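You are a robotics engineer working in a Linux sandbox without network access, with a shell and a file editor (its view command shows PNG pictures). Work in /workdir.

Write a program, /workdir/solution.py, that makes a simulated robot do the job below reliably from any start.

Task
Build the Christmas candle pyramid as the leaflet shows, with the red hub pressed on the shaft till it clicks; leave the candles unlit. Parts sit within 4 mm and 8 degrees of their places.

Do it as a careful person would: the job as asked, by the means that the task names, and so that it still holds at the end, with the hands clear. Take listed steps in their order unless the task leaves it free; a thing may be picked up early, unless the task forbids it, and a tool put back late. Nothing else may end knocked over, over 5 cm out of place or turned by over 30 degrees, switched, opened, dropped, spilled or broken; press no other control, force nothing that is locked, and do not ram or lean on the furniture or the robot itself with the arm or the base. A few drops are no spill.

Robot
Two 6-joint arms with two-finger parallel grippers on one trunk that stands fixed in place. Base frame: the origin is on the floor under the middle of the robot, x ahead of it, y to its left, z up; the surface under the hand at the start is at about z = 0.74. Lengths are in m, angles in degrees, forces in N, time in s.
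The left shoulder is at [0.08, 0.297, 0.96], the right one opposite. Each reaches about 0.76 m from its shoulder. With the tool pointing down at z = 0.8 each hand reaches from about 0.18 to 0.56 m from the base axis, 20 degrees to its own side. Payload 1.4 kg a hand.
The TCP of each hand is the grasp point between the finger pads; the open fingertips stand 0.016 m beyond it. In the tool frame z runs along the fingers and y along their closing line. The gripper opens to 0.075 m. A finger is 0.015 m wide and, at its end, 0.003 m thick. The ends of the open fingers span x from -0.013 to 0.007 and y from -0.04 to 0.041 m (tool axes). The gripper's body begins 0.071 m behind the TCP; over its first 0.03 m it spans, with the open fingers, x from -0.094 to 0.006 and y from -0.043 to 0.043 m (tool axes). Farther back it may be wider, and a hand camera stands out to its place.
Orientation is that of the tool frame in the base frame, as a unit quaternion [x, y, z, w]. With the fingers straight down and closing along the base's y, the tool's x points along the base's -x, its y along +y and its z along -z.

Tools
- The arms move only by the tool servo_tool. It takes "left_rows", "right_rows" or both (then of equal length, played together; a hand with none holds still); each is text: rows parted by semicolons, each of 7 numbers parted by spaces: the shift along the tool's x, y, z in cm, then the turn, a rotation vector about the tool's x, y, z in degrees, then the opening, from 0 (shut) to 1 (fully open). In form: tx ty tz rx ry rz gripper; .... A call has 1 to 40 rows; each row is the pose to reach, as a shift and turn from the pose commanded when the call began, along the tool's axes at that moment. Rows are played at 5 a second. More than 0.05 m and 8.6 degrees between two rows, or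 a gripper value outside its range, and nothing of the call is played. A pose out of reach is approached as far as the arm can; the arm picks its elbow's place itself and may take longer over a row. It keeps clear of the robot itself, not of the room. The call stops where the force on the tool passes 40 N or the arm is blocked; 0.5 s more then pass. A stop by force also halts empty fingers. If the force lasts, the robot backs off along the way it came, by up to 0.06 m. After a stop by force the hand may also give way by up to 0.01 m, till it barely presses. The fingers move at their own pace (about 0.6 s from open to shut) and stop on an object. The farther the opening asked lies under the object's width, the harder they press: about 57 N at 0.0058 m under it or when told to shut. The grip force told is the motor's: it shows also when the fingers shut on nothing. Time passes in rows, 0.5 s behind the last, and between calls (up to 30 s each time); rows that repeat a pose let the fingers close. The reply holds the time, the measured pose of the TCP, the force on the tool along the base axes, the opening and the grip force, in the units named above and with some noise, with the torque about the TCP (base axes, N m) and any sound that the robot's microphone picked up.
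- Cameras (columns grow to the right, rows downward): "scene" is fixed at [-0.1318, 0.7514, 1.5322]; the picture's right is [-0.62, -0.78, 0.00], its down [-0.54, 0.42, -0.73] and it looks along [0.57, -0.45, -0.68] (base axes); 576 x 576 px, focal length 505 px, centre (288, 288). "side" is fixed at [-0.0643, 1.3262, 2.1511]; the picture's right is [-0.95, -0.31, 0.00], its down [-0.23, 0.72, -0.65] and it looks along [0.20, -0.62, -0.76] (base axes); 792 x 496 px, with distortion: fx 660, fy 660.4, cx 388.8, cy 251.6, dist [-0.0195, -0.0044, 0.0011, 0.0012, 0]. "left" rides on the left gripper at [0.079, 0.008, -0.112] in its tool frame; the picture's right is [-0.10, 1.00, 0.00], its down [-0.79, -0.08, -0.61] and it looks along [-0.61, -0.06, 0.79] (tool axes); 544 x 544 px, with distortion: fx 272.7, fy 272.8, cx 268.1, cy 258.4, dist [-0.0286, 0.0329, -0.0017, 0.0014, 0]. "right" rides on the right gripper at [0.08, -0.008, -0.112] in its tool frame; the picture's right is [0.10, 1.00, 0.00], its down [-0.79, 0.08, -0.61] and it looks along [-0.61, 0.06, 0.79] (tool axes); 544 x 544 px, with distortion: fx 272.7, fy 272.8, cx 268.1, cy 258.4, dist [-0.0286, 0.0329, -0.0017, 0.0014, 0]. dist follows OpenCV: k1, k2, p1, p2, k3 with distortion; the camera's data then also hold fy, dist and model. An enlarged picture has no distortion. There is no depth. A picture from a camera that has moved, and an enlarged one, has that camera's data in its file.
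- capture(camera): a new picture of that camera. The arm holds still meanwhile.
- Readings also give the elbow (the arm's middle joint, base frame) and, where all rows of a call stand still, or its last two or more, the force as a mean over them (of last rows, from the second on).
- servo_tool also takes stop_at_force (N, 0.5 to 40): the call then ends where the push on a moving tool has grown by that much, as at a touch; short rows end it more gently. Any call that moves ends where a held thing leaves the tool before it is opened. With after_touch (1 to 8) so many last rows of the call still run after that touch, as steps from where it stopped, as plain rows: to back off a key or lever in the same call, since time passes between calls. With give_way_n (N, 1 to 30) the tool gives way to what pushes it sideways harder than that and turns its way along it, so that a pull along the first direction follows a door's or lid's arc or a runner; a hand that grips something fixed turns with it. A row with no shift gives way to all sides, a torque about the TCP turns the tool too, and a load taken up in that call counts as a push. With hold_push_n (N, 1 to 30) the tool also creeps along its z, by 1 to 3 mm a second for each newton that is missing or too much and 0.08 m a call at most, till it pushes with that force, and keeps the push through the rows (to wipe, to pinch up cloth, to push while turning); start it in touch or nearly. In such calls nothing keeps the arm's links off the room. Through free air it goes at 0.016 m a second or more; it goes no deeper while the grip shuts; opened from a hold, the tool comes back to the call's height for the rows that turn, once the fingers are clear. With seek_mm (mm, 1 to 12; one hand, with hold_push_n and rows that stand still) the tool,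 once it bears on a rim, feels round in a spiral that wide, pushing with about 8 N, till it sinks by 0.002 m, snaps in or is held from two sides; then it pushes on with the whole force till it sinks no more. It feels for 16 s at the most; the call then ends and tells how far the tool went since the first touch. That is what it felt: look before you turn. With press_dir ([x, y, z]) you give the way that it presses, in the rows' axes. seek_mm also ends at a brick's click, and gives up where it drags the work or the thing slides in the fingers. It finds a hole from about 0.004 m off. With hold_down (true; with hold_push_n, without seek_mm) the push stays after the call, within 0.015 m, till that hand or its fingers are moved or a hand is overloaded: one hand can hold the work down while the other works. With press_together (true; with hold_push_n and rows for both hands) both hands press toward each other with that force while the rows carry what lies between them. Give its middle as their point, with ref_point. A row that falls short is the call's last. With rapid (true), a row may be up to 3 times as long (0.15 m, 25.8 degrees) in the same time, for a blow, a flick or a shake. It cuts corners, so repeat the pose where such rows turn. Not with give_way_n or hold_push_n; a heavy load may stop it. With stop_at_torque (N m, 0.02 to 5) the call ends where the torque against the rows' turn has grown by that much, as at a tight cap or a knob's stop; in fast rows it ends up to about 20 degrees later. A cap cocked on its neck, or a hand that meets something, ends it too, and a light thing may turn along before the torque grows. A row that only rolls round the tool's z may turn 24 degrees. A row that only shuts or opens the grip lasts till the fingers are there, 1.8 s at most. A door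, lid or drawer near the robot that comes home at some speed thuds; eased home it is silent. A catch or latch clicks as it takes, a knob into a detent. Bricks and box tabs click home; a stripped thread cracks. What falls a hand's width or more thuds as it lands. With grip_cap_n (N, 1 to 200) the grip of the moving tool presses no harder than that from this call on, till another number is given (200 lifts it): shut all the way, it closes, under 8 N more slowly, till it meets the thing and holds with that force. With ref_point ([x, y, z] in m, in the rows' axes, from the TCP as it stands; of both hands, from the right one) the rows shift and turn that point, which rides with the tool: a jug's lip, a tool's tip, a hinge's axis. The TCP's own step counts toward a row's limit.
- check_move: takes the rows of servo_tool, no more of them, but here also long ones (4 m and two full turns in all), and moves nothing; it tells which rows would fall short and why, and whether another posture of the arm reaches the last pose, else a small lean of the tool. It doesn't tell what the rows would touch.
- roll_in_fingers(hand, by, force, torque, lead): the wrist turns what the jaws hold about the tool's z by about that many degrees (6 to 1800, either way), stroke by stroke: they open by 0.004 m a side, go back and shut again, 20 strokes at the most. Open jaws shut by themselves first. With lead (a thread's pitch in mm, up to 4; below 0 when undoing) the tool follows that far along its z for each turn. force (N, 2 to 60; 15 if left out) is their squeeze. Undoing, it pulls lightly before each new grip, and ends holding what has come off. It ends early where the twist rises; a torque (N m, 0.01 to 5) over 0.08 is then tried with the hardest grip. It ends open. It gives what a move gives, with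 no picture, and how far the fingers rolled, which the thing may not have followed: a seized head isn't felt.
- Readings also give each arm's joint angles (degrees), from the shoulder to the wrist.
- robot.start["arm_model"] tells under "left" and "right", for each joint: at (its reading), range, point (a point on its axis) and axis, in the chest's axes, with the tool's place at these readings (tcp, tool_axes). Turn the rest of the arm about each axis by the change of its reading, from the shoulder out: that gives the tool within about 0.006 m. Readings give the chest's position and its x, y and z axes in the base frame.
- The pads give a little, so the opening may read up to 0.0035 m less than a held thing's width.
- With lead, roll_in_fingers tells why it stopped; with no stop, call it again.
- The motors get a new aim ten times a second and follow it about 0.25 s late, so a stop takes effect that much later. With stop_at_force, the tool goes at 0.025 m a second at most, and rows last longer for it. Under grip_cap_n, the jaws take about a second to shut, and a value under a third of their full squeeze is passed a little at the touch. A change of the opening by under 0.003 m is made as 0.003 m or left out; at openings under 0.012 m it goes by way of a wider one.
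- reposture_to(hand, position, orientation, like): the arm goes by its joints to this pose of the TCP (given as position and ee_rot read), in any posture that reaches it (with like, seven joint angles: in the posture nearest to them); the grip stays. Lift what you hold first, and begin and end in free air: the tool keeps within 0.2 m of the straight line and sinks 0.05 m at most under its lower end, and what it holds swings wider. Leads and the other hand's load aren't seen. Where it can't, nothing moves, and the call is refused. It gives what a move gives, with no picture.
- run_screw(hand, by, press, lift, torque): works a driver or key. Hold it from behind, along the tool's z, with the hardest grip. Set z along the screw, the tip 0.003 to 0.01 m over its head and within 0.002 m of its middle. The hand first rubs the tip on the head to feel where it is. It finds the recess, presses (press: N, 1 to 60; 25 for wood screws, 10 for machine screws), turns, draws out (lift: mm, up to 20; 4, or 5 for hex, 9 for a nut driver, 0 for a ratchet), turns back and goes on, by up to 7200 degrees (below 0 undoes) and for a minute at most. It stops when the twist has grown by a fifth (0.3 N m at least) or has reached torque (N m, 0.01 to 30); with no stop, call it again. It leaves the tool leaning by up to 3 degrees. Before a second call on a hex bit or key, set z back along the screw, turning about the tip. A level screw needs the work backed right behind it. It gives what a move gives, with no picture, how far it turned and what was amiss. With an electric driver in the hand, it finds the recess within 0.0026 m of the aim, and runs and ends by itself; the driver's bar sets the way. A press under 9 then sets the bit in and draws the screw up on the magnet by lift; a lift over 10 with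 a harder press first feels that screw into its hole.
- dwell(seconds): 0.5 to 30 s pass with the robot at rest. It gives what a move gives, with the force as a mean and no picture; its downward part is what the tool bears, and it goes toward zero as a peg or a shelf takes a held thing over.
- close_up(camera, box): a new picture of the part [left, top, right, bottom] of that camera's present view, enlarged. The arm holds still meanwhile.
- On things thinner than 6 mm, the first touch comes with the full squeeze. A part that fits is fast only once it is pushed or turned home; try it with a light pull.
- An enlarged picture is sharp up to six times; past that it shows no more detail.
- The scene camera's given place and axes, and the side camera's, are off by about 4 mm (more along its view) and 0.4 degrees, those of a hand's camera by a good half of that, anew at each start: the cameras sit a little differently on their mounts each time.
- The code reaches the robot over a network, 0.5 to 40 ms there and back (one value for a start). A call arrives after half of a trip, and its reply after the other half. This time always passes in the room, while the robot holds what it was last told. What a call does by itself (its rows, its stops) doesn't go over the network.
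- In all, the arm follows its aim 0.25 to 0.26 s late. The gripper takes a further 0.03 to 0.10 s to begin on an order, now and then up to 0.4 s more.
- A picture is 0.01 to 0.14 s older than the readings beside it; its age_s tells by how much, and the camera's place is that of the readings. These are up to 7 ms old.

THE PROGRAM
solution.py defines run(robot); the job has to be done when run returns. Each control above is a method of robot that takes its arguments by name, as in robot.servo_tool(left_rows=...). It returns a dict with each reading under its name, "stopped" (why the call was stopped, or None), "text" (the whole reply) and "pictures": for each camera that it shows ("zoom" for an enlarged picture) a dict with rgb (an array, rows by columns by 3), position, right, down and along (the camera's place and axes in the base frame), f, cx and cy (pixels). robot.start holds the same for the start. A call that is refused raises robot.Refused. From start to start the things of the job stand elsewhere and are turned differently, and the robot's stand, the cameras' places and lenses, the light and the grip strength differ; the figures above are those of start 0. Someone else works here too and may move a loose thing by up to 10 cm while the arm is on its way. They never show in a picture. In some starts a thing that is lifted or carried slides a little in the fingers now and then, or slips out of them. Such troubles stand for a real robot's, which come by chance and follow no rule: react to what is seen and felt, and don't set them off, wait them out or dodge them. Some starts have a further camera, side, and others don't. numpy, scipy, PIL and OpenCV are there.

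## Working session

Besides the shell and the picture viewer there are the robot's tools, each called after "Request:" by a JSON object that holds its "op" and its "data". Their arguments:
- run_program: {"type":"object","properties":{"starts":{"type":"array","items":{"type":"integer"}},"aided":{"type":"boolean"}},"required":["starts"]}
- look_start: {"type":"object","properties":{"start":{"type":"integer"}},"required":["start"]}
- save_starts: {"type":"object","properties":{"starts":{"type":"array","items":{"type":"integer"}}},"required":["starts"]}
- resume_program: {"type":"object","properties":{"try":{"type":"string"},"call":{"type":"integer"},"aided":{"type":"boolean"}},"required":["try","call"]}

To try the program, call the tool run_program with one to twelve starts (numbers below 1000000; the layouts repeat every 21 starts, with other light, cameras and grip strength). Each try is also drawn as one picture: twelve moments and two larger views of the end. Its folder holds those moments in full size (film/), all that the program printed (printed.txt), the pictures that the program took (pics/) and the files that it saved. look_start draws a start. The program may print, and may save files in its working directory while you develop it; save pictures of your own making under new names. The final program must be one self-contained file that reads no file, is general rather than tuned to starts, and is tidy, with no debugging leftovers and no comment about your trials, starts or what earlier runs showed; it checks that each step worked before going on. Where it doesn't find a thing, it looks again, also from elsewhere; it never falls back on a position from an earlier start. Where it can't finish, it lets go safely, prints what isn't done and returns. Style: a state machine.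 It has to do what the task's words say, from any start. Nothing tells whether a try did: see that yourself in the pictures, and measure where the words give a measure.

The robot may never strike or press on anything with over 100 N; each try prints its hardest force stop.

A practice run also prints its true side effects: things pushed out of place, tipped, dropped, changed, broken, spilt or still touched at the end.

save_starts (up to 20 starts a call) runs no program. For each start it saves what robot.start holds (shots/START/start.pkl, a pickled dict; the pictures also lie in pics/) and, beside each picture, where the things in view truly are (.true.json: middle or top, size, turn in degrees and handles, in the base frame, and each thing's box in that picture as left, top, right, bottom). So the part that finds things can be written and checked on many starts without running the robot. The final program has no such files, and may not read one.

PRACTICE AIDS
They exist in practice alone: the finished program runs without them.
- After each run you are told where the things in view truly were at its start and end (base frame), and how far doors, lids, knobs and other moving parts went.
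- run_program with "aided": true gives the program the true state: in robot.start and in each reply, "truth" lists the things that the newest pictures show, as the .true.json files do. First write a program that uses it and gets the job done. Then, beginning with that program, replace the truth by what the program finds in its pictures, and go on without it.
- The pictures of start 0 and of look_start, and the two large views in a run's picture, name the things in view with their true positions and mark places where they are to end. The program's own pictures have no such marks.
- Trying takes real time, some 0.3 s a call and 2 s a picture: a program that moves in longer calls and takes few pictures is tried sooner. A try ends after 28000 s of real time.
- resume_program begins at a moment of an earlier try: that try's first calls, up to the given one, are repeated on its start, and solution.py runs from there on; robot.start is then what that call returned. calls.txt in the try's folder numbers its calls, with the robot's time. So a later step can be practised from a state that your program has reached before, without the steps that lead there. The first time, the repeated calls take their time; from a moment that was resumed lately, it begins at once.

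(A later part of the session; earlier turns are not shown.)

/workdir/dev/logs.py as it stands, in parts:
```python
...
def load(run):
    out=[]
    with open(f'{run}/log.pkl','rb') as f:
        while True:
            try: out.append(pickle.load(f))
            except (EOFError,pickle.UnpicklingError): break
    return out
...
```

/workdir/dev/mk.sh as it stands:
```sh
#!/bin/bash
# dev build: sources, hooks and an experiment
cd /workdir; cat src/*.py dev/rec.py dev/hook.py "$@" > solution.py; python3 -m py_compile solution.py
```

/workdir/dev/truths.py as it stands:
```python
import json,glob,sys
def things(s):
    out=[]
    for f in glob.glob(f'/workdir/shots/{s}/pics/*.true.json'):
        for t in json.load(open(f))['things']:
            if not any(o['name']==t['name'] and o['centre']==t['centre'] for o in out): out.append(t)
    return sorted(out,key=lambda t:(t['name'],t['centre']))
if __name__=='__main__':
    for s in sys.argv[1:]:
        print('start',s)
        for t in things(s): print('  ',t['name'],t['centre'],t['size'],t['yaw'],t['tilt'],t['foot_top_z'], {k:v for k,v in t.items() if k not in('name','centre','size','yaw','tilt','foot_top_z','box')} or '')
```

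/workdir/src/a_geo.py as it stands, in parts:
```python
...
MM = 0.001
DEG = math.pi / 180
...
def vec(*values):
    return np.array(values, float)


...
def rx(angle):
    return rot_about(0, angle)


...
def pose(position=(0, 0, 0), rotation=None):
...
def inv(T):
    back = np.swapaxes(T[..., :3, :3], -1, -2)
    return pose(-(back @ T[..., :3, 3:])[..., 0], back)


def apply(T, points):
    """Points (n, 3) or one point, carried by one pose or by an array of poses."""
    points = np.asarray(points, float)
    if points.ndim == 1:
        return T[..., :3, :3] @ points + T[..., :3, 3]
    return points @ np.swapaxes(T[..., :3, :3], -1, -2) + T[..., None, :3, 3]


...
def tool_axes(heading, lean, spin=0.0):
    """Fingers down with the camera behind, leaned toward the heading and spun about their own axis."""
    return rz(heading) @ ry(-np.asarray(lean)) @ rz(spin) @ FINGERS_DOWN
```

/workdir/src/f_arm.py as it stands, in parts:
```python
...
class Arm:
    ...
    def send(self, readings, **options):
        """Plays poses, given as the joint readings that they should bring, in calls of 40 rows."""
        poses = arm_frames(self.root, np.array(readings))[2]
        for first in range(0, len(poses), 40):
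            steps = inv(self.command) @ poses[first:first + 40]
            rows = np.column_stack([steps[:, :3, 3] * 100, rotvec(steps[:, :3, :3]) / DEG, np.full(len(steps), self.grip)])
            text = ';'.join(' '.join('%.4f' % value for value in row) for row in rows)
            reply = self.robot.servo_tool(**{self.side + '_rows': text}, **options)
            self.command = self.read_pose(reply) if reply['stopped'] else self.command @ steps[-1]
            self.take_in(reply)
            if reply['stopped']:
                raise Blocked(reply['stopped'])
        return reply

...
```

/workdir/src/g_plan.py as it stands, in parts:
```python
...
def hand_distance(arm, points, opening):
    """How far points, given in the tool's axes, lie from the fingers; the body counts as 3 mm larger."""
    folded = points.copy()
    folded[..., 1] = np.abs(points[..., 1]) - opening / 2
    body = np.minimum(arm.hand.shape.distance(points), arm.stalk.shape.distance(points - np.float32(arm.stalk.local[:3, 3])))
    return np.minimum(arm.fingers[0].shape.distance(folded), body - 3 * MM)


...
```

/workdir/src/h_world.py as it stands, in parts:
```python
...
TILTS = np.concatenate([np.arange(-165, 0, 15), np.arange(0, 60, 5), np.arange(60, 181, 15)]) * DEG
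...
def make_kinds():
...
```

```bash
cd /workdir; cat src/h_world.py dev/expD.py dev/hook.py dev/zoom.py dev/rec.py
```

```text
# ---------------------------------------------------------------------------------------------
# The parts: how each may be held, and what is known of where it is.
# ---------------------------------------------------------------------------------------------

SPIN = 10 * DEG
TILTS = np.concatenate([np.arange(-165, 0, 15), np.arange(0, 60, 5), np.arange(60, 181, 15)]) * DEG


class Kind:
    """peg: how deep it sits in its seat. period: the turn about z that leaves it as good as before.
    holds: (spot, width, how far the spot lies beyond the TCP, turn of the closing line about x) in mm and degrees."""

    def __init__(self, name, shape, peg, period, holds, spins=True):
        self.name, self.shape, self.peg, self.period = name, shape, peg * MM, period * DEG
        self.holds, self.spins = holds, pose(rotation=rz(np.arange(36 if spins else 1) * SPIN))
        self.grasps = None

    def prepare(self, arm):
        """Lists the poses of the hand, in the part's frame, in which only the pads meet the part."""
        grasps = []
        for (spot, width, depth, roll), tilt in itertools.product(self.holds, TILTS):
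            for flip in (0,) if len(self.spins) > 1 else (0, math.pi):
                axes = rx(roll * DEG) @ tool_axes(0, tilt, flip)
                G = pose(vec(*spot) * MM - axes @ vec(-2.5 - 0.2 * (9 - depth), 0, depth) * MM, axes)
                if hand_distance(arm, apply(inv(G), self.shape.skin), (width + 12) * MM).min() > 4 * MM:
                    grasps.append((G, width * MM))
        self.grasps, self.widths = (np.array(column) for column in zip(*grasps))


def make_kinds():
    def along(*holds):
        return [((0, 0, z), width, depth, 0) for z, width, depth in holds]

    return {kind.name: kind for kind in (
        Kind('base', base_shape(), 0, 90, []),
        Kind('turntable', turntable_shape(), 12, 30, along((140, 7.8, 2), (70, 7.8, 2))),
        Kind('tree', tree_shape(), 8, 10, along((32, 24, 9), (21, 30, 7), (45, 18, 9))),
        Kind('snowman', snowman_shape(), 8, 10, along((54, 14.6, 10), (20, 28, 7))),
        Kind('pillar', pillar_shape(), 10, 10, along((117, 16, 3), (68, 15, 3), (16, 16, 3))),
        Kind('cross', cross_shape(), 56, 90, along((18, 27.4, 9))),
        Kind('candle', candle_shape(), 12, 10, along((56, 13.8, 6), (18, 13.8, 6))),
        Kind('hub', hub_shape(), 18, 60, along((28, 14.4, 8), (10, 57.4, 7))),
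        Kind('paddle', paddle_shape(), 13, 360, [((24, 0, 18.6), 10, 8, 0)], spins=False))}


class Thing(Frame):
    def __init__(self, kind, local, doubt):
        super().__init__(local, None, kind.shape)
        self.kind, self.doubt, self.placed = kind, doubt, False


class World:
    def __init__(self, robot):
        self.kinds = make_kinds()
        self.tray = Frame(pose(), None, tray_shape())
        self.arms = [Arm(robot, 'left'), Arm(robot, 'right')]
        self.things = []
        for kind in self.kinds.values():
            if kind.holds:
                kind.prepare(self.arms[0])

    def named(self, name):
        return [thing for thing in self.things if thing.kind.name == name]

    def other(self, arm):
        return self.arms[arm is self.arms[0]]

    def solids(self):
        return [self.tray] + self.things + [solid for arm in self.arms for solid in arm.solids()]

    def space(self, arm, skip=(), alone=False):
        solids = [self.tray] + [thing for thing in self.things if thing not in skip and thing is not arm.held]
        return Space(arm, solids, None if alone else self.other(arm))

    def fit(self, arm, views, loose, reaches):
        """Corrects the hand's pose by the tray, and the loose things (each with its covariance) with it."""
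        fit = Fit(views, [self.tray] + list(loose), self.solids(), {arm.hand: arm.doubt(), **loose}, reaches)
        arm.learn(fit.spread(arm.hand))
        return fit

    def look(self, arm, loose, spots=(), reaches=(5, 2.5, 1.2)):
        views = [arm.snap()] + [arm.snap(*spot) for spot in spots]
        return self.fit(arm, views, loose, reaches)

    def travel(self, arm, q, opening=None):
        """Takes the arm, with what it holds, to a posture by a free way."""
        load = arm.held and (arm.held.shape, arm.held.local)
        way = self.space(arm).way(arm.q, q, arm.width if opening is None else max(arm.width, opening), load)
        if way is None:
            raise Blocked('no free way')
        if opening is not None:
            arm.grip = opening / FULL_OPENING
        arm.follow([q for q in way for _ in range(2)][:-1], 30 * MM)
def truth_world(robot):
    w=World(robot); T=robot.start['truth']; K=w.kinds
    cr=[t for t in T if 'cross' in t['name']][0]
    Kp=pose(rotation=rz((cr['yaw']+90)*DEG)); Kp[:3,3]=vec(*cr['centre'][:2],.749)-apply(Kp,(.045,-.192,0))
    for a in w.arms: a.stand=inv(Kp); a.take_in(robot.start)
    add=lambda k,P:w.things.append(Thing(K[k],P,spread((1.5,1.5,.5),(.5,.5,1))))
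    add('base',pose()); add('cross',pose((.045,-.192,0))); add('turntable',pose((.045,-.319,.001))); add('hub',pose((-.075,-.343,0),rz(30*DEG)))
    for i in range(4): add('pillar',pose((-.088,-.138-.046*i,.002)))
    for i in range(4): add('candle',pose((-.162,-.055-.048*i,.002)))
    for t in T:
        c=apply(inv(Kp),t['centre'])
        if 'paddle' in t['name'] and t['tilt']==0 and abs(t['yaw']-cr['yaw'])<2: add('paddle',pose((c[0]-.0526,c[1],.007)))
        if 'tree' in t['name'] and t['tilt']==0: add('tree',pose(c-(0,0,.0335)))
        if 'snow' in t['name'] and t['tilt']==0: add('snowman',pose(c-(0,0,.0295)))
    return w
def survey(w,robot):
    for a,ys in zip(w.arms,((.22,.34,.12,.3),(-.12,-.2,-.08,-.2))):
        a.glide(a.stand@pose((.3,ys[0],1.02),tool_axes(0,.15)),30*MM)
    for a,ys in zip(w.arms,((.22,.34,.18,.3),(-.12,-.2,-.04,-.2))):
        for k,(y,x,t,s,h) in enumerate(zip(ys,(.3,.4,.42,.28),(.15,.1,.4,0),(0,.7,-.6,0),(0,-.2,0,0))):
            a.glide(a.stand@pose((x,y,1.02),tool_axes(h if a.side=='left' else -h,t,s*(-1 if a.side=='left' else 1))),30*MM)
            v=a.snap()
            if k==0:
                f=Fit([v],a.fingers,a.solids(),{a.camera:spread(2.5,.2)},(6,3,1.5)); log('mount',f.support(),gap(a.mount,a.camera.local)*1000)
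                a.stalk.local=pose(a.camera.local[:3,3])
            w.fit(a,[v],{w.named('base')[0]:spread((1,1,.2),(.1,.1,.5))},(20,10,5,2.5,1.5) if k<2 else (6,3,1.5))
def scores(w,arm,P,kind,skip,opening,up,back=0.04):
    sp=w.space(arm,skip,alone=True); out=np.full((len(kind.grasps),len(kind.spins)),-1.0)
    T=P@kind.spins[None]@kind.grasps[:,None]
    Ts=[T,T@pose((0,0,-back)),shifted(T,EZ*up)]; Q=[arm.angles(t) for t in Ts]; room=np.min([r for q,r in Q],0)
    for g in range(len(kind.grasps)):
        i=np.flatnonzero(room[g]>0.04)
        if len(i):
            c=sp.clearance(Q[0][0][g,i],kind.widths[g]+opening); i,c=i[c>1*MM],c[c>1*MM]
            for q,r in Q[1:]: c=np.minimum(c,sp.clearance(q[g,i],kind.widths[g]+opening))
            out[g,i]=np.minimum(c,10*MM)+np.minimum(room[g,i],.3)*10*MM
    return out,T
def plan(w,thing,seat,holds):
    best=None; kind=thing.kind; n=max(1,min(len(kind.spins),round(kind.period/SPIN)))
    for arm in w.arms:
        a,Ta=scores(w,arm,thing.T,kind,[thing],18*MM,.03); b,Tb=scores(w,arm,seat,kind,[thing],10*MM,kind.peg+.015)
        for g in range(len(a)):
            G=kind.grasps[g]
            if abs(apply(G,(-.003,0,.006))[2]*1000-holds)>7: continue
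            for r in range(n):
                i=r+n*a[g,r::n].argmax(); j=r+n*b[g,r::n].argmax(); s=min(a[g,i],b[g,j])+.2*(a[g,i]+b[g,j])-abs(math.acos(-G[2,2])-.5)*2*MM
                if best is None or s>best[0]: best=(s,arm,g,i,j,a[g,i],b[g,j])
    log('plan',thing.kind.name,best[1].side,'tilt %.0f'%(math.acos(-kind.grasps[best[2]][2,2])/DEG),best[3:5],np.array(best[5:])*1000)
    return best
def settle(arm,T,up=.012):
    q=arm.angles(T)[0]; qb=arm.angles(shifted(T,EZ*up))[0]; d=q-qb
    s=np.where(np.abs(d)<.15*DEG,1,np.sign(d)); need=vec(.5,.9,.9,.9,.8,.8)*DEG
    qp=qb-s*np.maximum(0,need-np.abs(d))
    arm.follow([qp,qp,qb,q],[12*MM,12*MM,6*MM,5*MM])
    log('   settle miss',(arm.goal-arm.q)/DEG,gap(arm.hand.T,T)[:3]*1000)
def upright(seat,period,T):
    a=yaw_of(inv(seat)@T); return seat@pose(rotation=rz(a if period<11*DEG else round(a/period)*period))
def park(w,arm):
    w.travel(arm,arm.angles(arm.stand@pose((.26,.36 if arm.side=='left' else -.24,1.03),tool_axes(0,0)))[0])
def scene_zoom(w,spot,r):
    a=w.arms[0]; a.robot.note('scene',state=_state(w)); zoom(a.robot,'scene',a.robot.start['pictures']['scene'],apply(inv(a.stand),spot),r)
def transfer(w,thing,parent,seat,holds,view=False,press=2*MM):
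    kind=thing.kind; log('=====',kind.name,'call',w.arms[0].robot.n); s,arm,g,i,j,_,_=plan(w,thing,parent.T@seat,holds); park(w,w.other(arm))
    G=kind.spins[i]@kind.grasps[g]; width=kind.widths[g]
    w.travel(arm,arm.angles(thing.T@G@pose((0,0,-.04)))[0],width+18*MM)
    mid=lambda:apply(thing.T,kind.shape.centre); rnd=1e-3 if kind.period<11*DEG else 3
    w.look(arm,{thing:spread((2,2,.7),(1,1,rnd))},[(mid(),kind.shape.radius*1.1)])
    arm.glide(thing.T@G,8*MM)
    w.look(arm,{thing:spread((1,1,.5),(1,1,rnd))},[(mid(),kind.shape.radius*1.1)],(3,1.5))
    log('   grasp miss',gap(inv(thing.T)@arm.hand.T,G)[:3]*1000)
    arm.set_grip(0); log('   width',arm.width*1000,arm.force); thing.attach(arm.hand); arm.held=thing
    arm.glide(shifted(arm.hand.T,EZ*.03),6*MM)
    inhand=lambda:spread((2,.7,2),(2,3,2))
    w.look(arm,{thing:inhand()},[(mid(),kind.shape.radius*1.1)]); log('   width',arm.width*1000,arm.force)
    goal=lambda up:shifted(upright(parent.T@seat,kind.period,thing.T),EZ*up)@inv(thing.local)
    w.travel(arm,arm.angles(shifted(parent.T@seat@kind.spins[j],EZ*(kind.peg+.015))@inv(thing.local))[0])
    pd=lambda:spread((1,1,.3),(.2,.2,.7)) if parent.kind.name=='base' else spread((1,1,.7),(1,1,2))
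    spots=lambda:[(mid(),kind.shape.radius*1.1),(thing.T[:3,3],.035)]
    w.look(arm,{thing:inhand(),parent:pd()},spots())
    if view:
        scene_zoom(w,mid(),kind.shape.radius); scene_zoom(w,thing.T[:3,3],.03)
    arm.lag=np.zeros(6)
    for k in range(4):
        settle(arm,goal(kind.peg+.004))
        w.look(arm,{thing:spread((.7,.4,.7),.7),parent:pd()/4},spots()[1:],(2,1))
        err=gap(thing.T,upright(parent.T@seat,kind.period,thing.T)); log('   hover err',err[:3]*1000,err[3:]/DEG)
        if norm(err[:2])<.6*MM: break
        arm.lag+=.8*(arm.angles(goal(kind.peg+.004))[0]-arm.q)
    f0=arm.force
    arm.glide(goal(-press),3*MM); log('   down',arm.force-f0,(arm.goal-arm.q)/DEG)
    w.look(arm,{thing:spread((1,.4,1),1),parent:pd()/4},spots(),(3,1.5))
    err=gap(thing.T,upright(parent.T@seat,kind.period,thing.T)); log('   seated err',err[:3]*1000,err[3:]/DEG)
    arm.lag=np.zeros(6)
    arm.set_grip(width+10*MM); thing.attach(parent); arm.held=None
    arm.glide(arm.hand.T@pose((0,0,-.04)),8*MM)
    w.look(arm,{thing:spread(1.5,(2,2,rnd)),parent:pd()/4},spots()[:1])
    err=gap(thing.T,upright(parent.T@seat,kind.period,thing.T)); log('   final err',err[:3]*1000,err[3:]/DEG,'at',thing.local[:3,3]*1000)
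    if view: scene_zoom(w,mid(),kind.shape.radius)
def run(robot):
    robot=Rec(robot); w=truth_world(robot); survey(w,robot)
    base,tt=w.named('base')[0],w.named('turntable')[0]
    try:
        transfer(w,tt,base,pose((0,0,.006)),140,True)
        for k,t in enumerate(w.named('tree')+w.named('snowman')):
            transfer(w,t,tt,pose(polar(.035,(k*2-1)*math.pi/3,.0137)),32 if t.kind.name=='tree' else 54,True)
        for k,t in zip((1,-1,3,-3),w.named('pillar')):
            transfer(w,t,base,pose(polar(.0735,k*math.pi/4,.008)),117,True)
        transfer(w,w.named('candle')[0],base,pose(polar(.085,math.pi,.006)),56,True)
    except Blocked as e: print('blocked',e)
# ---- dev hooks
import pickle as _pk
_n=[0]
def _state(w):
    return dict(things=[(t.kind.name,t.T,w.things.index(t.parent) if t.parent in w.things else ([a.hand for a in w.arms].index(t.parent)-2 if t.parent else None)) for t in w.things],
                arms=[dict(T=a.hand.T,cam=a.camera.local,width=a.width,stand=a.stand,state=a.state,cov=a.covariance,cmd=a.aim(),read=a.reading,force=a.force) for a in w.arms])
def overlay(view,frames,solids=None,scale=1,fit=None,size=None):
    if size: scale=size/view.rgb.shape[1]
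    im=cv2.resize(view.rgb,None,fx=scale,fy=scale,interpolation=cv2.INTER_CUBIC if scale>=1 else cv2.INTER_AREA)
    for o in fit.outlines:
        if o.view is view:
            px=view.distorted(view.pixels(o.points())[0])*scale
            for p,s in zip(px,o.support): cv2.circle(im,tuple(np.int32((p-.5)*16)),10,(0,255,0) if s>.25 else (255,0,255),-1,cv2.LINE_AA,4)
    return im
_fit=World.fit
def _fit2(self,arm,views,loose,reaches):
    before=_state(self); h0=arm.hand.T; l0={t:t.local for t in loose}
    f=_fit(self,arm,views,loose,reaches); _n[0]+=1
    u=np.r_[[MM]*3,[DEG]*3]; fm=lambda g:' '.join('%5.1f'%v for v in g/u)
    log('look %d %s tray %.2f/%d hand %s'%(_n[0],arm.side[0],*f.support(self.tray),fm(gap(h0,arm.hand.T))))
    for t in loose: log('     %-9s %.2f/%-3d %s | sd %s'%(t.kind.name,*f.support(t),fm(gap(l0[t],t.local)),fm(np.sqrt(np.diag(f.spread(t))))))
    arm.robot.note('fit',id=_n[0],side=arm.side,pics=[v.pic for v in views],before=before,after=_state(self),loose={self.things.index(t):c for t,c in loose.items()},reaches=reaches)
    cv2.imwrite('look%03d.jpg'%_n[0],np.hstack([overlay(v,None,fit=f) for v in views])[:,:,::-1],[1,88])
    return f
World.fit=_fit2
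_snap=Arm.snap
def _snap2(self,*a):
    v=_snap(self,*a); v.pic=self.robot.k; return v
Arm.snap=_snap2
_logf=open('dev.txt','w')
def log(*a):
    print(*a,file=_logf); _logf.flush()
np.set_printoptions(precision=2,suppress=True,linewidth=190)
def proj0(p,X):
    X=np.asarray(X)-p['position']; z=X@p['along']
    return p['f']*(X@p['right'])/z+p['cx'], p['f']*(X@p['down'])/z+p['cy'], z
def zoom(robot,cam,p,X,r,least=46):
    u,v,z=proj0(p,X); H,W=p['rgb'].shape[:2]; h=min(max(least,int(r*p['f']/z)),H//2-1)
    u=min(max(u,h),W-h); v=min(max(v,h),H-h)
    return robot.close_up(camera=cam, box=[int(u-h),int(v-h),int(u-h)+2*h,int(v-h)+2*h])
import pickle as _pk
class Rec:
    """dev: wraps the robot, logs every call"""
    def __init__(s,robot):
        s._r=robot; s.start=robot.start; s.Refused=robot.Refused; s.n=0; s.k=0
        s._f=open('log.pkl','wb'); s._put('start',{},robot.start,0)
    def _put(s,name,kw,r,dt):
        o={k:v for k,v in r.items() if k!='pictures'}
        o['pictures']={c:{k:v for k,v in p.items() if k!='rgb'} for c,p in r['pictures'].items()}
        if r['pictures'] and name!='start': s.k+=1
        _pk.dump(dict(name=name,kw=kw,r=o,pic=s.k,n=s.n,dt=dt),s._f); s._f.flush()
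    def note(s,tag,**kw):
        _pk.dump(dict(name='note',tag=tag,kw=kw,n=s.n,pic=s.k),s._f); s._f.flush()
    def __getattr__(s,name):
        def f(**kw):
            t=time.time(); r=getattr(s._r,name)(**kw); s.n+=1
            s._put(name,kw,r,time.time()-t); return r
        return f
```

Request:
{"op": "run_program", "data": {"starts": [6], "aided": true}}

```text
start 6: the program crashed; ended at 0 s after 0 calls; force stops 0; side effects: none; picture: runs/011_start6/film.png
truly, at the start (base frame, m): eight-sided pyramid base middle [0.57, 0.16, 0.758], turned -90.0 degrees; white turntable middle [0.615, -0.159, 0.84], turned -90.0 degrees; wooden snowman middle [0.338, 0.232, 0.769], turned -125.0 degrees; wooden fir tree middle [0.369, 0.319, 0.782], turned -43.0 degrees; wooden fir tree middle [0.386, -0.074, 0.782], turned 1.0 degrees; turned pillar middle [0.482, 0.022, 0.819], turned -90.0 degrees; turned pillar middle [0.482, -0.024, 0.819], turned -90.0 degrees; turned pillar middle [0.482, -0.07, 0.819], turned -90.0 degrees; turned pillar middle [0.482, -0.116, 0.819], turned -90.0 degrees; top cross middle [0.615, -0.032, 0.761], turned -90.0 degrees; fan paddle middle [0.482, 0.48, 0.771], turned -90.0 degrees; fan paddle middle [0.322, 0.446, 0.745], turned -35.0 degrees; fan paddle middle [0.482, 0.33, 0.771], turned -90.0 degrees; fan paddle middle [0.635, 0.496, 0.762], turned 65.0 degrees; fan paddle middle [0.618, 0.405, 0.771], turned -90.0 degrees; fan paddle middle [0.461, 0.397, 0.77], turned -93.0 degrees
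truly, at the end (base frame, m): eight-sided pyramid base middle [0.57, 0.16, 0.758], turned -90.0 degrees; white turntable middle [0.615, -0.159, 0.84], turned -90.0 degrees; wooden snowman middle [0.338, 0.232, 0.769], turned -125.0 degrees; wooden fir tree middle [0.369, 0.319, 0.782], turned -43.0 degrees; wooden fir tree middle [0.386, -0.074, 0.782], turned 1.0 degrees; turned pillar middle [0.482, 0.022, 0.819], turned -90.0 degrees; turned pillar middle [0.482, -0.024, 0.819], turned -90.0 degrees; turned pillar middle [0.482, -0.07, 0.819], turned -90.0 degrees; turned pillar middle [0.482, -0.116, 0.819], turned -90.0 degrees; top cross middle [0.615, -0.032, 0.761], turned -90.0 degrees; fan paddle middle [0.482, 0.48, 0.771], turned -90.0 degrees; fan paddle middle [0.322, 0.446, 0.745], turned -35.0 degrees; fan paddle middle [0.482, 0.33, 0.771], turned -90.0 degrees; fan paddle middle [0.635, 0.496, 0.762], turned 65.0 degrees; fan paddle middle [0.618, 0.405, 0.771], turned -90.0 degrees; fan paddle middle [0.461, 0.397, 0.77], turned -93.0 degrees
Traceback (most recent call last):
  File "solution.py", line 1297, in run
    robot=Rec(robot); w=truth_world(robot); survey(w,robot)
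                        ~~~~~~~~~~~^^^^^^^
  File "solution.py", line 1199, in truth_world
    w=World(robot); T=robot.start['truth']; K=w.kinds
  File "solution.py", line 1106, in __init__
    kind.prepare(self.arms[0])
    ~~~~~~~~~~~~^^^^^^^^^^^^^^
  File "solution.py", line 1073, in prepare
    self.grasps, self.widths = (np.array(column) for column in zip(*grasps))
    ^^^^^^^^^^^^^^^^^^^^^^^^
ValueError: not enough values to unpack (expected 2, got 0)
```

```bash
cd /workdir; cat dev/base.py dev/world.py dev/logs.py dev/t1.py; export OMP_NUM_THREADS=1 OPENBLAS_NUM_THREADS=1; cat > tmp/a.py <<'E'
import sys; sys.path.insert(0,'dev')
from base import *
import pickle
class R: start=pickle.load(open('shots/6/start.pkl','rb'))
a=Arm(R,'left')
for k in make_kinds().values():
    if not k.holds: continue
    for spot,width,depth,roll in k.holds:
        out=[]
        for tilt in TILTS:
            axes = rx(roll * DEG) @ tool_axes(0, tilt, 0)
            G = pose(vec(*spot) * MM - axes @ vec(-2.5 - 0.2 * (9 - depth), 0, depth) * MM, axes)
            out.append('%d:%.0f'%(round(tilt/DEG),1000*hand_distance(a, apply(inv(G), k.shape.skin), (width + 12) * MM).min()))
        print(k.name,spot,' '.join(out))
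E
python3 tmp/a.py
```

```text
import sys,os; sys.path.insert(0,'/workdir/dev')
for _f in sorted(os.listdir('/workdir/src')):
    if _f.endswith('.py'): exec(compile(open('/workdir/src/'+_f).read(),_f,'exec'))
from logs import *
np.set_printoptions(precision=2,suppress=True,linewidth=190)
def save(f,im): cv2.imwrite(f,np.ascontiguousarray(im[:,:,::-1]))
def read_pose(r,h): return pose(r[h+'_position'],Rotation.from_quat(r[h+'_ee_rot']).as_matrix())
def overlay(view,frames,solids=None,scale=1,fit=None,size=None):
    if size: scale=size/view.rgb.shape[1]
    im=cv2.resize(view.rgb,None,fx=scale,fy=scale,interpolation=cv2.INTER_CUBIC if scale>=1 else cv2.INTER_AREA)
    if fit:
        for o in fit.outlines:
            if o.view is view:
                px=view.distorted(view.pixels(o.points())[0])*scale
                for p,s in zip(px,o.support): cv2.circle(im,tuple(np.int32((p-.5)*16)),10,(0,255,0) if s>.25 else (255,0,255),-1,cv2.LINE_AA,4)
    elif frames:
        o=Outline(view,frames,solids or frames,spacing=4/scale,most=2000)
        for p in view.distorted(o.pixel)*scale: cv2.circle(im,tuple(np.int32((p-.5)*16)),8,(0,255,255),-1,cv2.LINE_AA,4)
    return im
def grid(ims,cols):
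    h=max(i.shape[0] for i in ims); w=max(i.shape[1] for i in ims)
    out=np.zeros((h*((len(ims)+cols-1)//cols),w*cols,3),np.uint8)
    for k,i in enumerate(ims): out[h*(k//cols):h*(k//cols)+i.shape[0],w*(k%cols):w*(k%cols)+i.shape[1]]=i
    return out
# dev: a world from the truth
from truths import things as _things
SH={k:globals()[k+'_shape']() for k in 'tray base cross turntable hub pillar candle tree snowman paddle'.split()}
class FakeRobot:
    def __init__(s,n):
        import pickle
        s.start=pickle.load(open(f'/workdir/shots/{n}/start.pkl','rb'))
def kit(T):
    cr=[t for t in T if 'cross' in t['name']][0]
    K=pose(rotation=rz((cr['yaw']+90)*DEG)); K[:3,3]=vec(*cr['centre'][:2],.749)-apply(K,(.045,-.192,0)); return K
import pickle, glob, os, functools, numpy as np, cv2
def load(run):
    out=[]
    with open(f'{run}/log.pkl','rb') as f:
        while True:
            try: out.append(pickle.load(f))
            except (EOFError,pickle.UnpicklingError): break
    return out
@functools.lru_cache(None)
def numbers(run):
    return sorted({int(os.path.basename(f).split('_')[0]) for f in glob.glob(f'{run}/pics/*.png')})
def picfile(run,e,cam=None):
    cam=cam or list(e['r']['pictures'])[0]
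    return f"{run}/pics/{numbers(run)[e['pic']]:03d}_{cam}.png"
def pic(run,e,cam=None):
    cam=cam or list(e['r']['pictures'])[0]
    p=dict(e['r']['pictures'][cam])
    p['rgb']=cv2.imread(picfile(run,e,cam))[:,:,::-1].copy()
    return p
exec(open('/workdir/dev/base.py').read())
from truths import things
def scene(start):
    T=things(start); cr=[t for t in T if 'cross' in t['name']][0]
    K=pose(rotation=rz((cr['yaw']+90)*DEG)); K[:3,3]=vec(*cr['centre'][:2],.749)-apply(K,(.045,-.192,0))
    F=dict(tray=Frame(pose()),base=Frame(pose()),cross=Frame(pose((.045,-.192,0))),turntable=Frame(pose((.045,-.319,.001))),hub=Frame(pose((-.075,-.343,0),rz(30*DEG))))
    for i in range(4):
        F[f'pillar{i}']=Frame(pose((-.088,-.138-.046*i,.002))); F[f'candle{i}']=Frame(pose((-.162,-.055-.048*i,.002)))
    for i,t in enumerate(T):
        c=apply(inv(K),t['centre'])
        if 'paddle' in t['name'] and t['tilt']==0 and abs(t['yaw']-cr['yaw'])<2: F[f'paddle{i}']=Frame(pose((c[0]-.0526,c[1],.007)))
        if 'tree' in t['name'] and t['tilt']==0: F[f'tree{i}']=Frame(pose(c-(0,0,.0335)))
        if 'snow' in t['name'] and t['tilt']==0: F[f'snowman{i}']=Frame(pose(c-(0,0,.0295)))
    build(F); return K,F
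def build(F,only=None):
    S={}
    for n,f in F.items():
        k=n.rstrip('0123456789')
        if only and k not in only: continue
        if k not in S: S[k]=globals()[k+'_shape']()
        f.shape=S[k]
if __name__=='__main__':
    run='runs/009_start6'; L=load(run); K,F=scene(6)
    P=[pic(run,e) for e in L if e['name']=='close_up']
    cam=Frame(inv(K)@camera_pose(P[0])); V=[View(p,cam) for p in P]
    fr=list(F.values()); t=time.time(); c0=cam.local
    f=Fit(V[:18],[F['tray'],F['base'],F['cross']],fr,{cam:spread(5,.5)},(10,5,2.5)); print(time.time()-t,f.support(),gap(c0,cam.local)*1000)
    save('tmp/a.png',grid([overlay(V[i],fr,size=480) for i in (0,1,2,3,6,7,8,10,12,13,14,16)],4))
turntable (0, 0, 140) -165:-30 -150:-31 -135:-25 -120:-13 -105:2 -90:6 -75:6 -60:6 -45:6 -30:6 -15:6 0:6 5:6 10:6 15:6 20:6 25:6 30:6 35:6 40:6 45:6 50:6 55:6 60:6 75:6 90:6 105:6 120:-3 135:-8 150:-7 165:-14 180:-31
turntable (0, 0, 70) -165:-8 -150:-8 -135:-16 -120:-15 -105:-7 -90:-5 -75:6 -60:6 -45:6 -30:6 -15:-1 0:-15 5:-15 10:-16 15:-16 20:-16 25:-16 30:-16 35:-16 40:-16 45:-16 50:-9 55:-1 60:6 75:6 90:6 105:6 120:1 135:-15 150:-15 165:-7 180:-7
tree (0, 0, 32) -165:3 -150:3 -135:3 -120:3 -105:3 -90:3 -75:3 -60:3 -45:3 -30:3 -15:3 0:3 5:3 10:3 15:3 20:3 25:3 30:3 35:3 40:3 45:3 50:3 55:3 60:3 75:3 90:3 105:3 120:3 135:3 150:3 165:3 180:3
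tree (0, 0, 21) -165:6 -150:6 -135:6 -120:6 -105:6 -90:6 -75:6 -60:6 -45:6 -30:6 -15:6 0:6 5:6 10:6 15:6 20:6 25:6 30:6 35:6 40:6 45:6 50:6 55:6 60:6 75:6 90:6 105:6 120:6 135:6 150:6 165:6 180:6
tree (0, 0, 45) -165:1 -150:1 -135:1 -120:1 -105:2 -90:3 -75:3 -60:3 -45:3 -30:3 -15:3 0:3 5:3 10:3 15:3 20:3 25:3 30:3 35:3 40:3 45:3 50:3 55:3 60:3 75:3 90:3 105:3 120:3 135:3 150:1 165:1 180:1
snowman (0, 0, 54) -165:1 -150:1 -135:0 -120:1 -105:2 -90:2 -75:2 -60:2 -45:2 -30:2 -15:2 0:2 5:2 10:2 15:2 20:2 25:2 30:2 35:2 40:2 45:2 50:2 55:2 60:2 75:2 90:2 105:2 120:2 135:2 150:2 165:1 180:1
snowman (0, 0, 20) -165:6 -150:6 -135:6 -120:6 -105:6 -90:6 -75:6 -60:6 -45:6 -30:6 -15:6 0:6 5:6 10:6 15:6 20:6 25:6 30:6 35:6 40:6 45:6 50:6 55:6 60:6 75:6 90:6 105:6 120:6 135:6 150:6 165:6 180:6
pillar (0, 0, 117) -165:-22 -150:-16 -135:-16 -120:3 -105:6 -90:6 -75:6 -60:6 -45:6 -30:6 -15:6 0:6 5:6 10:6 15:6 20:6 25:6 30:6 35:6 40:6 45:6 50:6 55:6 60:6 75:6 90:6 105:6 120:6 135:6 150:6 165:-2 180:-16
pillar (0, 0, 68) -165:-3 -150:4 -135:6 -120:6 -105:6 -90:6 -75:6 -60:6 -45:6 -30:6 -15:-1 0:-4 5:-4 10:-4 15:-3 20:-1 25:-0 30:3 35:6 40:6 45:6 50:6 55:6 60:6 75:6 90:6 105:6 120:6 135:6 150:6 165:1 180:-4
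pillar (0, 0, 16) -165:6 -150:6 -135:6 -120:6 -105:6 -90:6 -75:6 -60:6 -45:6 -30:6 -15:-3 0:-16 5:-16 10:-17 15:-25 20:-23 25:-19 30:-16 35:-16 40:-16 45:-16 50:-12 55:-4 60:3 75:6 90:6 105:6 120:6 135:6 150:6 165:6 180:6
cross (0, 0, 18) -165:-2 -150:-2 -135:-2 -120:-3 -105:-7 -90:-6 -75:-6 -60:-4 -45:2 -30:3 -15:3 0:3 5:2 10:2 15:1 20:1 25:2 30:2 35:1 40:1 45:2 50:2 55:2 60:2 75:1 90:0 105:-7 120:-7 135:-6 150:-5 165:-2 180:-2
candle (0, 0, 56) -165:6 -150:6 -135:6 -120:6 -105:6 -90:6 -75:6 -60:6 -45:6 -30:6 -15:6 0:6 5:6 10:6 15:6 20:6 25:6 30:6 35:6 40:6 45:6 50:6 55:6 60:6 75:6 90:6 105:6 120:6 135:6 150:6 165:6 180:6
candle (0, 0, 18) -165:6 -150:6 -135:6 -120:6 -105:6 -90:6 -75:6 -60:6 -45:6 -30:6 -15:6 0:6 5:6 10:6 15:6 20:6 25:6 30:6 35:6 40:6 45:6 50:6 55:6 60:6 75:6 90:6 105:6 120:6 135:6 150:6 165:6 180:6
hub (0, 0, 28) -165:-5 -150:-5 -135:-5 -120:-4 -105:-4 -90:-3 -75:-2 -60:-2 -45:2 -30:2 -15:2 0:2 5:1 10:1 15:1 20:0 25:0 30:0 35:1 40:1 45:1 50:1 55:1 60:1 75:1 90:0 105:-4 120:-4 135:-5 150:-5 165:-5 180:-4
hub (0, 0, 10) -165:6 -150:6 -135:6 -120:6 -105:6 -90:6 -75:6 -60:6 -45:6 -30:6 -15:6 0:6 5:6 10:6 15:6 20:6 25:6 30:6 35:6 40:6 45:6 50:6 55:6 60:6 75:6 90:6 105:6 120:6 135:6 150:6 165:6 180:6
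paddle (24, 0, 18.6) -165:6 -150:6 -135:6 -120:3 -105:-7 -90:-16 -75:-15 -60:-7 -45:-4 -30:-0 -15:5 0:6 5:6 10:6 15:6 20:6 25:6 30:6 35:6 40:6 45:6 50:6 55:6 60:6 75:6 90:6 105:6 120:6 135:6 150:6 165:6 180:6
```

```bash
cd /workdir; sed -i 's/(width + 12) \* MM).min() > 4 \* MM/(width + 12) * MM).min() > 0.5 * MM/' src/h_world.py
cat > dev/fake.py <<'E'
# dev: a kinematic stand-in for the robot, to try the logic offline
import pickle, numpy as np
from scipy.spatial.transform import Rotation as R_
class Fake:
    class Refused(Exception): pass
    def __init__(s,n,truth=True):
        import json
        s.start=pickle.load(open(f'/workdir/shots/{n}/start.pkl','rb')); s.r={k:v for k,v in s.start.items() if k!='pictures'}
        if truth:
            from truths import things
            s.start['truth']=things(n)
        s.T={h:s._pose(h) for h in('left','right')}; s.T0=dict(s.T); s.rows=0; s.calls=0; s.pics=0
    def _pose(s,h):
        T=np.eye(4); T[:3,3]=s.r[h+'_position']; T[:3,:3]=R_.from_quat(s.r[h+'_ee_rot']).as_matrix(); return T
    def servo_tool(s,**kw):
        s.calls+=1
        for h in('left','right'):
            if h+'_rows' in kw:
                rows=np.array([[float(v) for v in r.split()] for r in kw[h+'_rows'].split(';')]); s.rows+=len(rows)
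                assert len(rows)<=40
                S=np.eye(4); S[:3,3]=rows[-1,:3]/100; S[:3,:3]=R_.from_rotvec(np.radians(rows[-1,3:6])).as_matrix(); s.T[h]=s.T[h]@S
                s.r[h+'_position']=list(s.T[h][:3,3]); s.r[h+'_ee_rot']=list(R_.from_matrix(s.T[h][:3,:3]).as_quat()); s.r[h+'_gripper_width']=max(rows[-1,6]*.075,.012)
        return dict(s.r,pictures={},stopped=None)
    def dwell(s,**kw): return dict(s.r,pictures={},stopped=None)
    def _pic(s,camera):
        p=dict(s.start['pictures'][camera]); s.pics+=1
        if camera in s.T:
            M=s.T[camera]@np.linalg.inv(s.T0[camera])
            p['position']=M[:3,:3]@p['position']+M[:3,3]
            for k in('right','down','along'): p[k]=M[:3,:3]@p[k]
        p['rgb']=np.zeros_like(p['rgb']); return p
    def capture(s,camera): return dict(pictures={camera:s._pic(camera)},stopped=None)
    def close_up(s,camera,box): return dict(pictures={'zoom':s._pic(camera)},stopped=None)
E
cat > dev/dry.py <<'E'
import sys,os,time,runpy; sys.path.insert(0,'/workdir/dev')
from fake import Fake
os.makedirs('/workdir/tmp/dry',exist_ok=True); os.chdir('/workdir/tmp/dry')
r=Fake(int(sys.argv[1])); t=time.time()
runpy.run_path('/workdir/solution.py')['run'](r); print('time',time.time()-t,'calls',r.calls,'rows',r.rows,'pics',r.pics)
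E
cat dev/truths.py; dev/mk.sh dev/zoom.py dev/expD.py; export OMP_NUM_THREADS=1 OPENBLAS_NUM_THREADS=1; python3 dev/dry.py 6; grep -E "=====|plan" tmp/dry/dev.txt
```

```text
import json,glob,sys
def things(s):
    out=[]
    for f in glob.glob(f'/workdir/shots/{s}/pics/*.true.json'):
        for t in json.load(open(f))['things']:
            if not any(o['name']==t['name'] and o['centre']==t['centre'] for o in out): out.append(t)
    return sorted(out,key=lambda t:(t['name'],t['centre']))
if __name__=='__main__':
    for s in sys.argv[1:]:
        print('start',s)
        for t in things(s): print('  ',t['name'],t['centre'],t['size'],t['yaw'],t['tilt'],t['foot_top_z'], {k:v for k,v in t.items() if k not in('name','centre','size','yaw','tilt','foot_top_z','box')} or '')
===== turntable call 18
plan turntable right tilt 60 (np.int64(1), np.int64(4)) [13. 13.]
===== tree call 56
plan tree right tilt 60 (np.int64(5), np.int64(4)) [13.   8.4]
===== tree call 94
plan tree left tilt 50 (np.int64(3), np.int64(25)) [13. 13.]
===== snowman call 133
plan snowman left tilt 45 (np.int64(28), np.int64(1)) [13. 13.]
===== pillar call 171
plan pillar left tilt 30 (np.int64(0), np.int64(35)) [13. 13.]
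===== pillar call 209
plan pillar left tilt 45 (np.int64(0), np.int64(2)) [13. 13.]Traceback (most recent call last):
  File "/workdir/dev/dry.py", line 5, in <module>
    runpy.run_path('/workdir/solution.py')['run'](r); print('time',time.time()-t,'calls',r.calls,'rows',r.rows,'pics',r.pics)
    ~~~~~~~~~~~~~~~~~~~~~~~~~~~~~~~~~~~~~~~~~~~~~^^^
  File "/workdir/solution.py", line 1304, in run
    transfer(w,t,base,pose(polar(.0735,k*math.pi/4,.008)),117,True)
    ~~~~~~~~^^^^^^^^^^^^^^^^^^^^^^^^^^^^^^^^^^^^^^^^^^^^^^^^^^^^^^^
  File "/workdir/solution.py", line 1287, in transfer
    arm.glide(goal(-press),3*MM); log('   down',arm.force-f0,(arm.goal-arm.q)/DEG)
    ~~~~~~~~~^^^^^^^^^^^^^^^^^^^
  File "/workdir/solution.py", line 902, in glide
    return self.follow(self.line(T), speed, **options)
           ~~~~~~~~~~~^^^^^^^^^^^^^^^^^^^^^^^^^^^^^^^^
  File "/workdir/solution.py", line 892, in follow
    return self.send(readings[1:], **options)
           ~~~~~~~~~^^^^^^^^^^^^^^^^^^^^^^^^^
  File "/workdir/solution.py", line 865, in send
    rows = np.column_stack([steps[:, :3, 3] * 100, rotvec(steps[:, :3, :3]) / DEG, np.full(len(steps), self.grip)])
                                                   ~~~~~~^^^^^^^^^^^^^^^^^^
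  File "/workdir/solution.py", line 43, in rotvec
    return Rotation.from_matrix(matrix).as_rotvec()
           ~~~~~~~~~~~~~~~~~~~~^^^^^^^^
  File "scipy/spatial/transform/_rotation.pyx", line 1143, in scipy.spatial.transform._rotation.Rotation.from_matrix
ValueError: Non-positive determinant (left-handed or null coordinate frame) in rotation matrix 0: [[ 6.89e+56  6.55e+58 -1.69e+58]
 [ 2.11e+59  2.00e+61 -5.18e+60]
 [-5.31e+58 -5.05e+60  1.31e+60]].
```

```bash
cd /workdir; python3 - <<'E'
p='src/f_arm.py'; s=open(p).read()
s=s.replace("""            steps = inv(self.command) @ poses[first:first + 40]
""","""            part = poses[first:first + 40]
            steps = inv(self.command) @ part
""").replace("self.command @ steps[-1]","part[-1]")
open(p,'w').write(s)
E
dev/mk.sh dev/zoom.py dev/expD.py; export OMP_NUM_THREADS=1 OPENBLAS_NUM_THREADS=1; python3 dev/dry.py 6; grep -E "=====|plan" tmp/dry/dev.txt
```

```text
time 11.892406940460205 calls 127 rows 991 pics 231
===== turntable call 18
plan turntable right tilt 60 (np.int64(1), np.int64(4)) [13. 13.]
===== tree call 56
plan tree right tilt 60 (np.int64(5), np.int64(4)) [13.   8.4]
===== tree call 94
plan tree left tilt 50 (np.int64(3), np.int64(25)) [13. 13.]
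===== snowman call 133
plan snowman left tilt 45 (np.int64(28), np.int64(1)) [13. 13.]
===== pillar call 171
plan pillar left tilt 30 (np.int64(0), np.int64(35)) [13. 13.]
===== pillar call 209
plan pillar left tilt 45 (np.int64(0), np.int64(2)) [13. 13.]
===== pillar call 244
plan pillar left tilt 30 (np.int64(30), np.int64(0)) [13. 13.]
===== pillar call 282
plan pillar left tilt 35 (np.int64(32), np.int64(0)) [12.89 13.  ]
===== candle call 320
plan candle left tilt 30 (np.int64(0), np.int64(2)) [13. 13.]
```

Request:
{"op": "run_program", "data": {"starts": [6], "aided": true}}

```text
start 6: the program ran to its end; ended at 109 s after 106 calls; force stops 0; side effects: none; picture: runs/012_start6/film.png
truly, at the start (base frame, m): eight-sided pyramid base middle [0.57, 0.16, 0.758], turned -90.0 degrees; white turntable middle [0.615, -0.159, 0.84], turned -90.0 degrees; wooden snowman middle [0.338, 0.232, 0.769], turned -125.0 degrees; wooden fir tree middle [0.369, 0.319, 0.782], turned -43.0 degrees; wooden fir tree middle [0.386, -0.074, 0.782], turned 1.0 degrees; turned pillar middle [0.482, 0.022, 0.819], turned -90.0 degrees; turned pillar middle [0.482, -0.024, 0.819], turned -90.0 degrees; turned pillar middle [0.482, -0.07, 0.819], turned -90.0 degrees; turned pillar middle [0.482, -0.116, 0.819], turned -90.0 degrees; top cross middle [0.615, -0.032, 0.761], turned -90.0 degrees; fan paddle middle [0.482, 0.48, 0.771], turned -90.0 degrees; fan paddle middle [0.322, 0.446, 0.745], turned -35.0 degrees; fan paddle middle [0.482, 0.33, 0.771], turned -90.0 degrees; fan paddle middle [0.635, 0.496, 0.762], turned 65.0 degrees; fan paddle middle [0.618, 0.405, 0.771], turned -90.0 degrees; fan paddle middle [0.461, 0.397, 0.77],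 turned -93.0 degrees
truly, at the end (base frame, m): eight-sided pyramid base middle [0.556, 0.153, 0.758], turned -92.0 degrees; white turntable middle [0.557, 0.169, 0.855], turned -66.0 degrees; wooden snowman middle [0.338, 0.232, 0.769], turned -125.0 degrees; wooden fir tree middle [0.382, 0.355, 0.761], turned -27.0 degrees; wooden fir tree middle [0.431, -0.097, 0.761], turned 51.0 degrees; turned pillar middle [0.441, -0.003, 0.818], turned -101.0 degrees; turned pillar middle [0.455, -0.036, 0.82], turned -83.0 degrees; turned pillar middle [0.461, -0.074, 0.819], turned -92.0 degrees; turned pillar middle [0.459, -0.12, 0.819], turned -92.0 degrees; top cross middle [0.595, -0.041, 0.761], turned -92.0 degrees; fan paddle middle [0.479, 0.475, 0.771], turned -92.0 degrees; fan paddle middle [0.322, 0.446, 0.745], turned -35.0 degrees; fan paddle middle [0.474, 0.325, 0.771], turned -92.0 degrees; fan paddle middle [0.632, 0.486, 0.762], turned 63.0 degrees; fan paddle middle [0.613, 0.396, 0.771], turned -92.0 degrees; fan paddle middle [0.455, 0.393, 0.77], turned -95.0 degrees
blocked no free way
```

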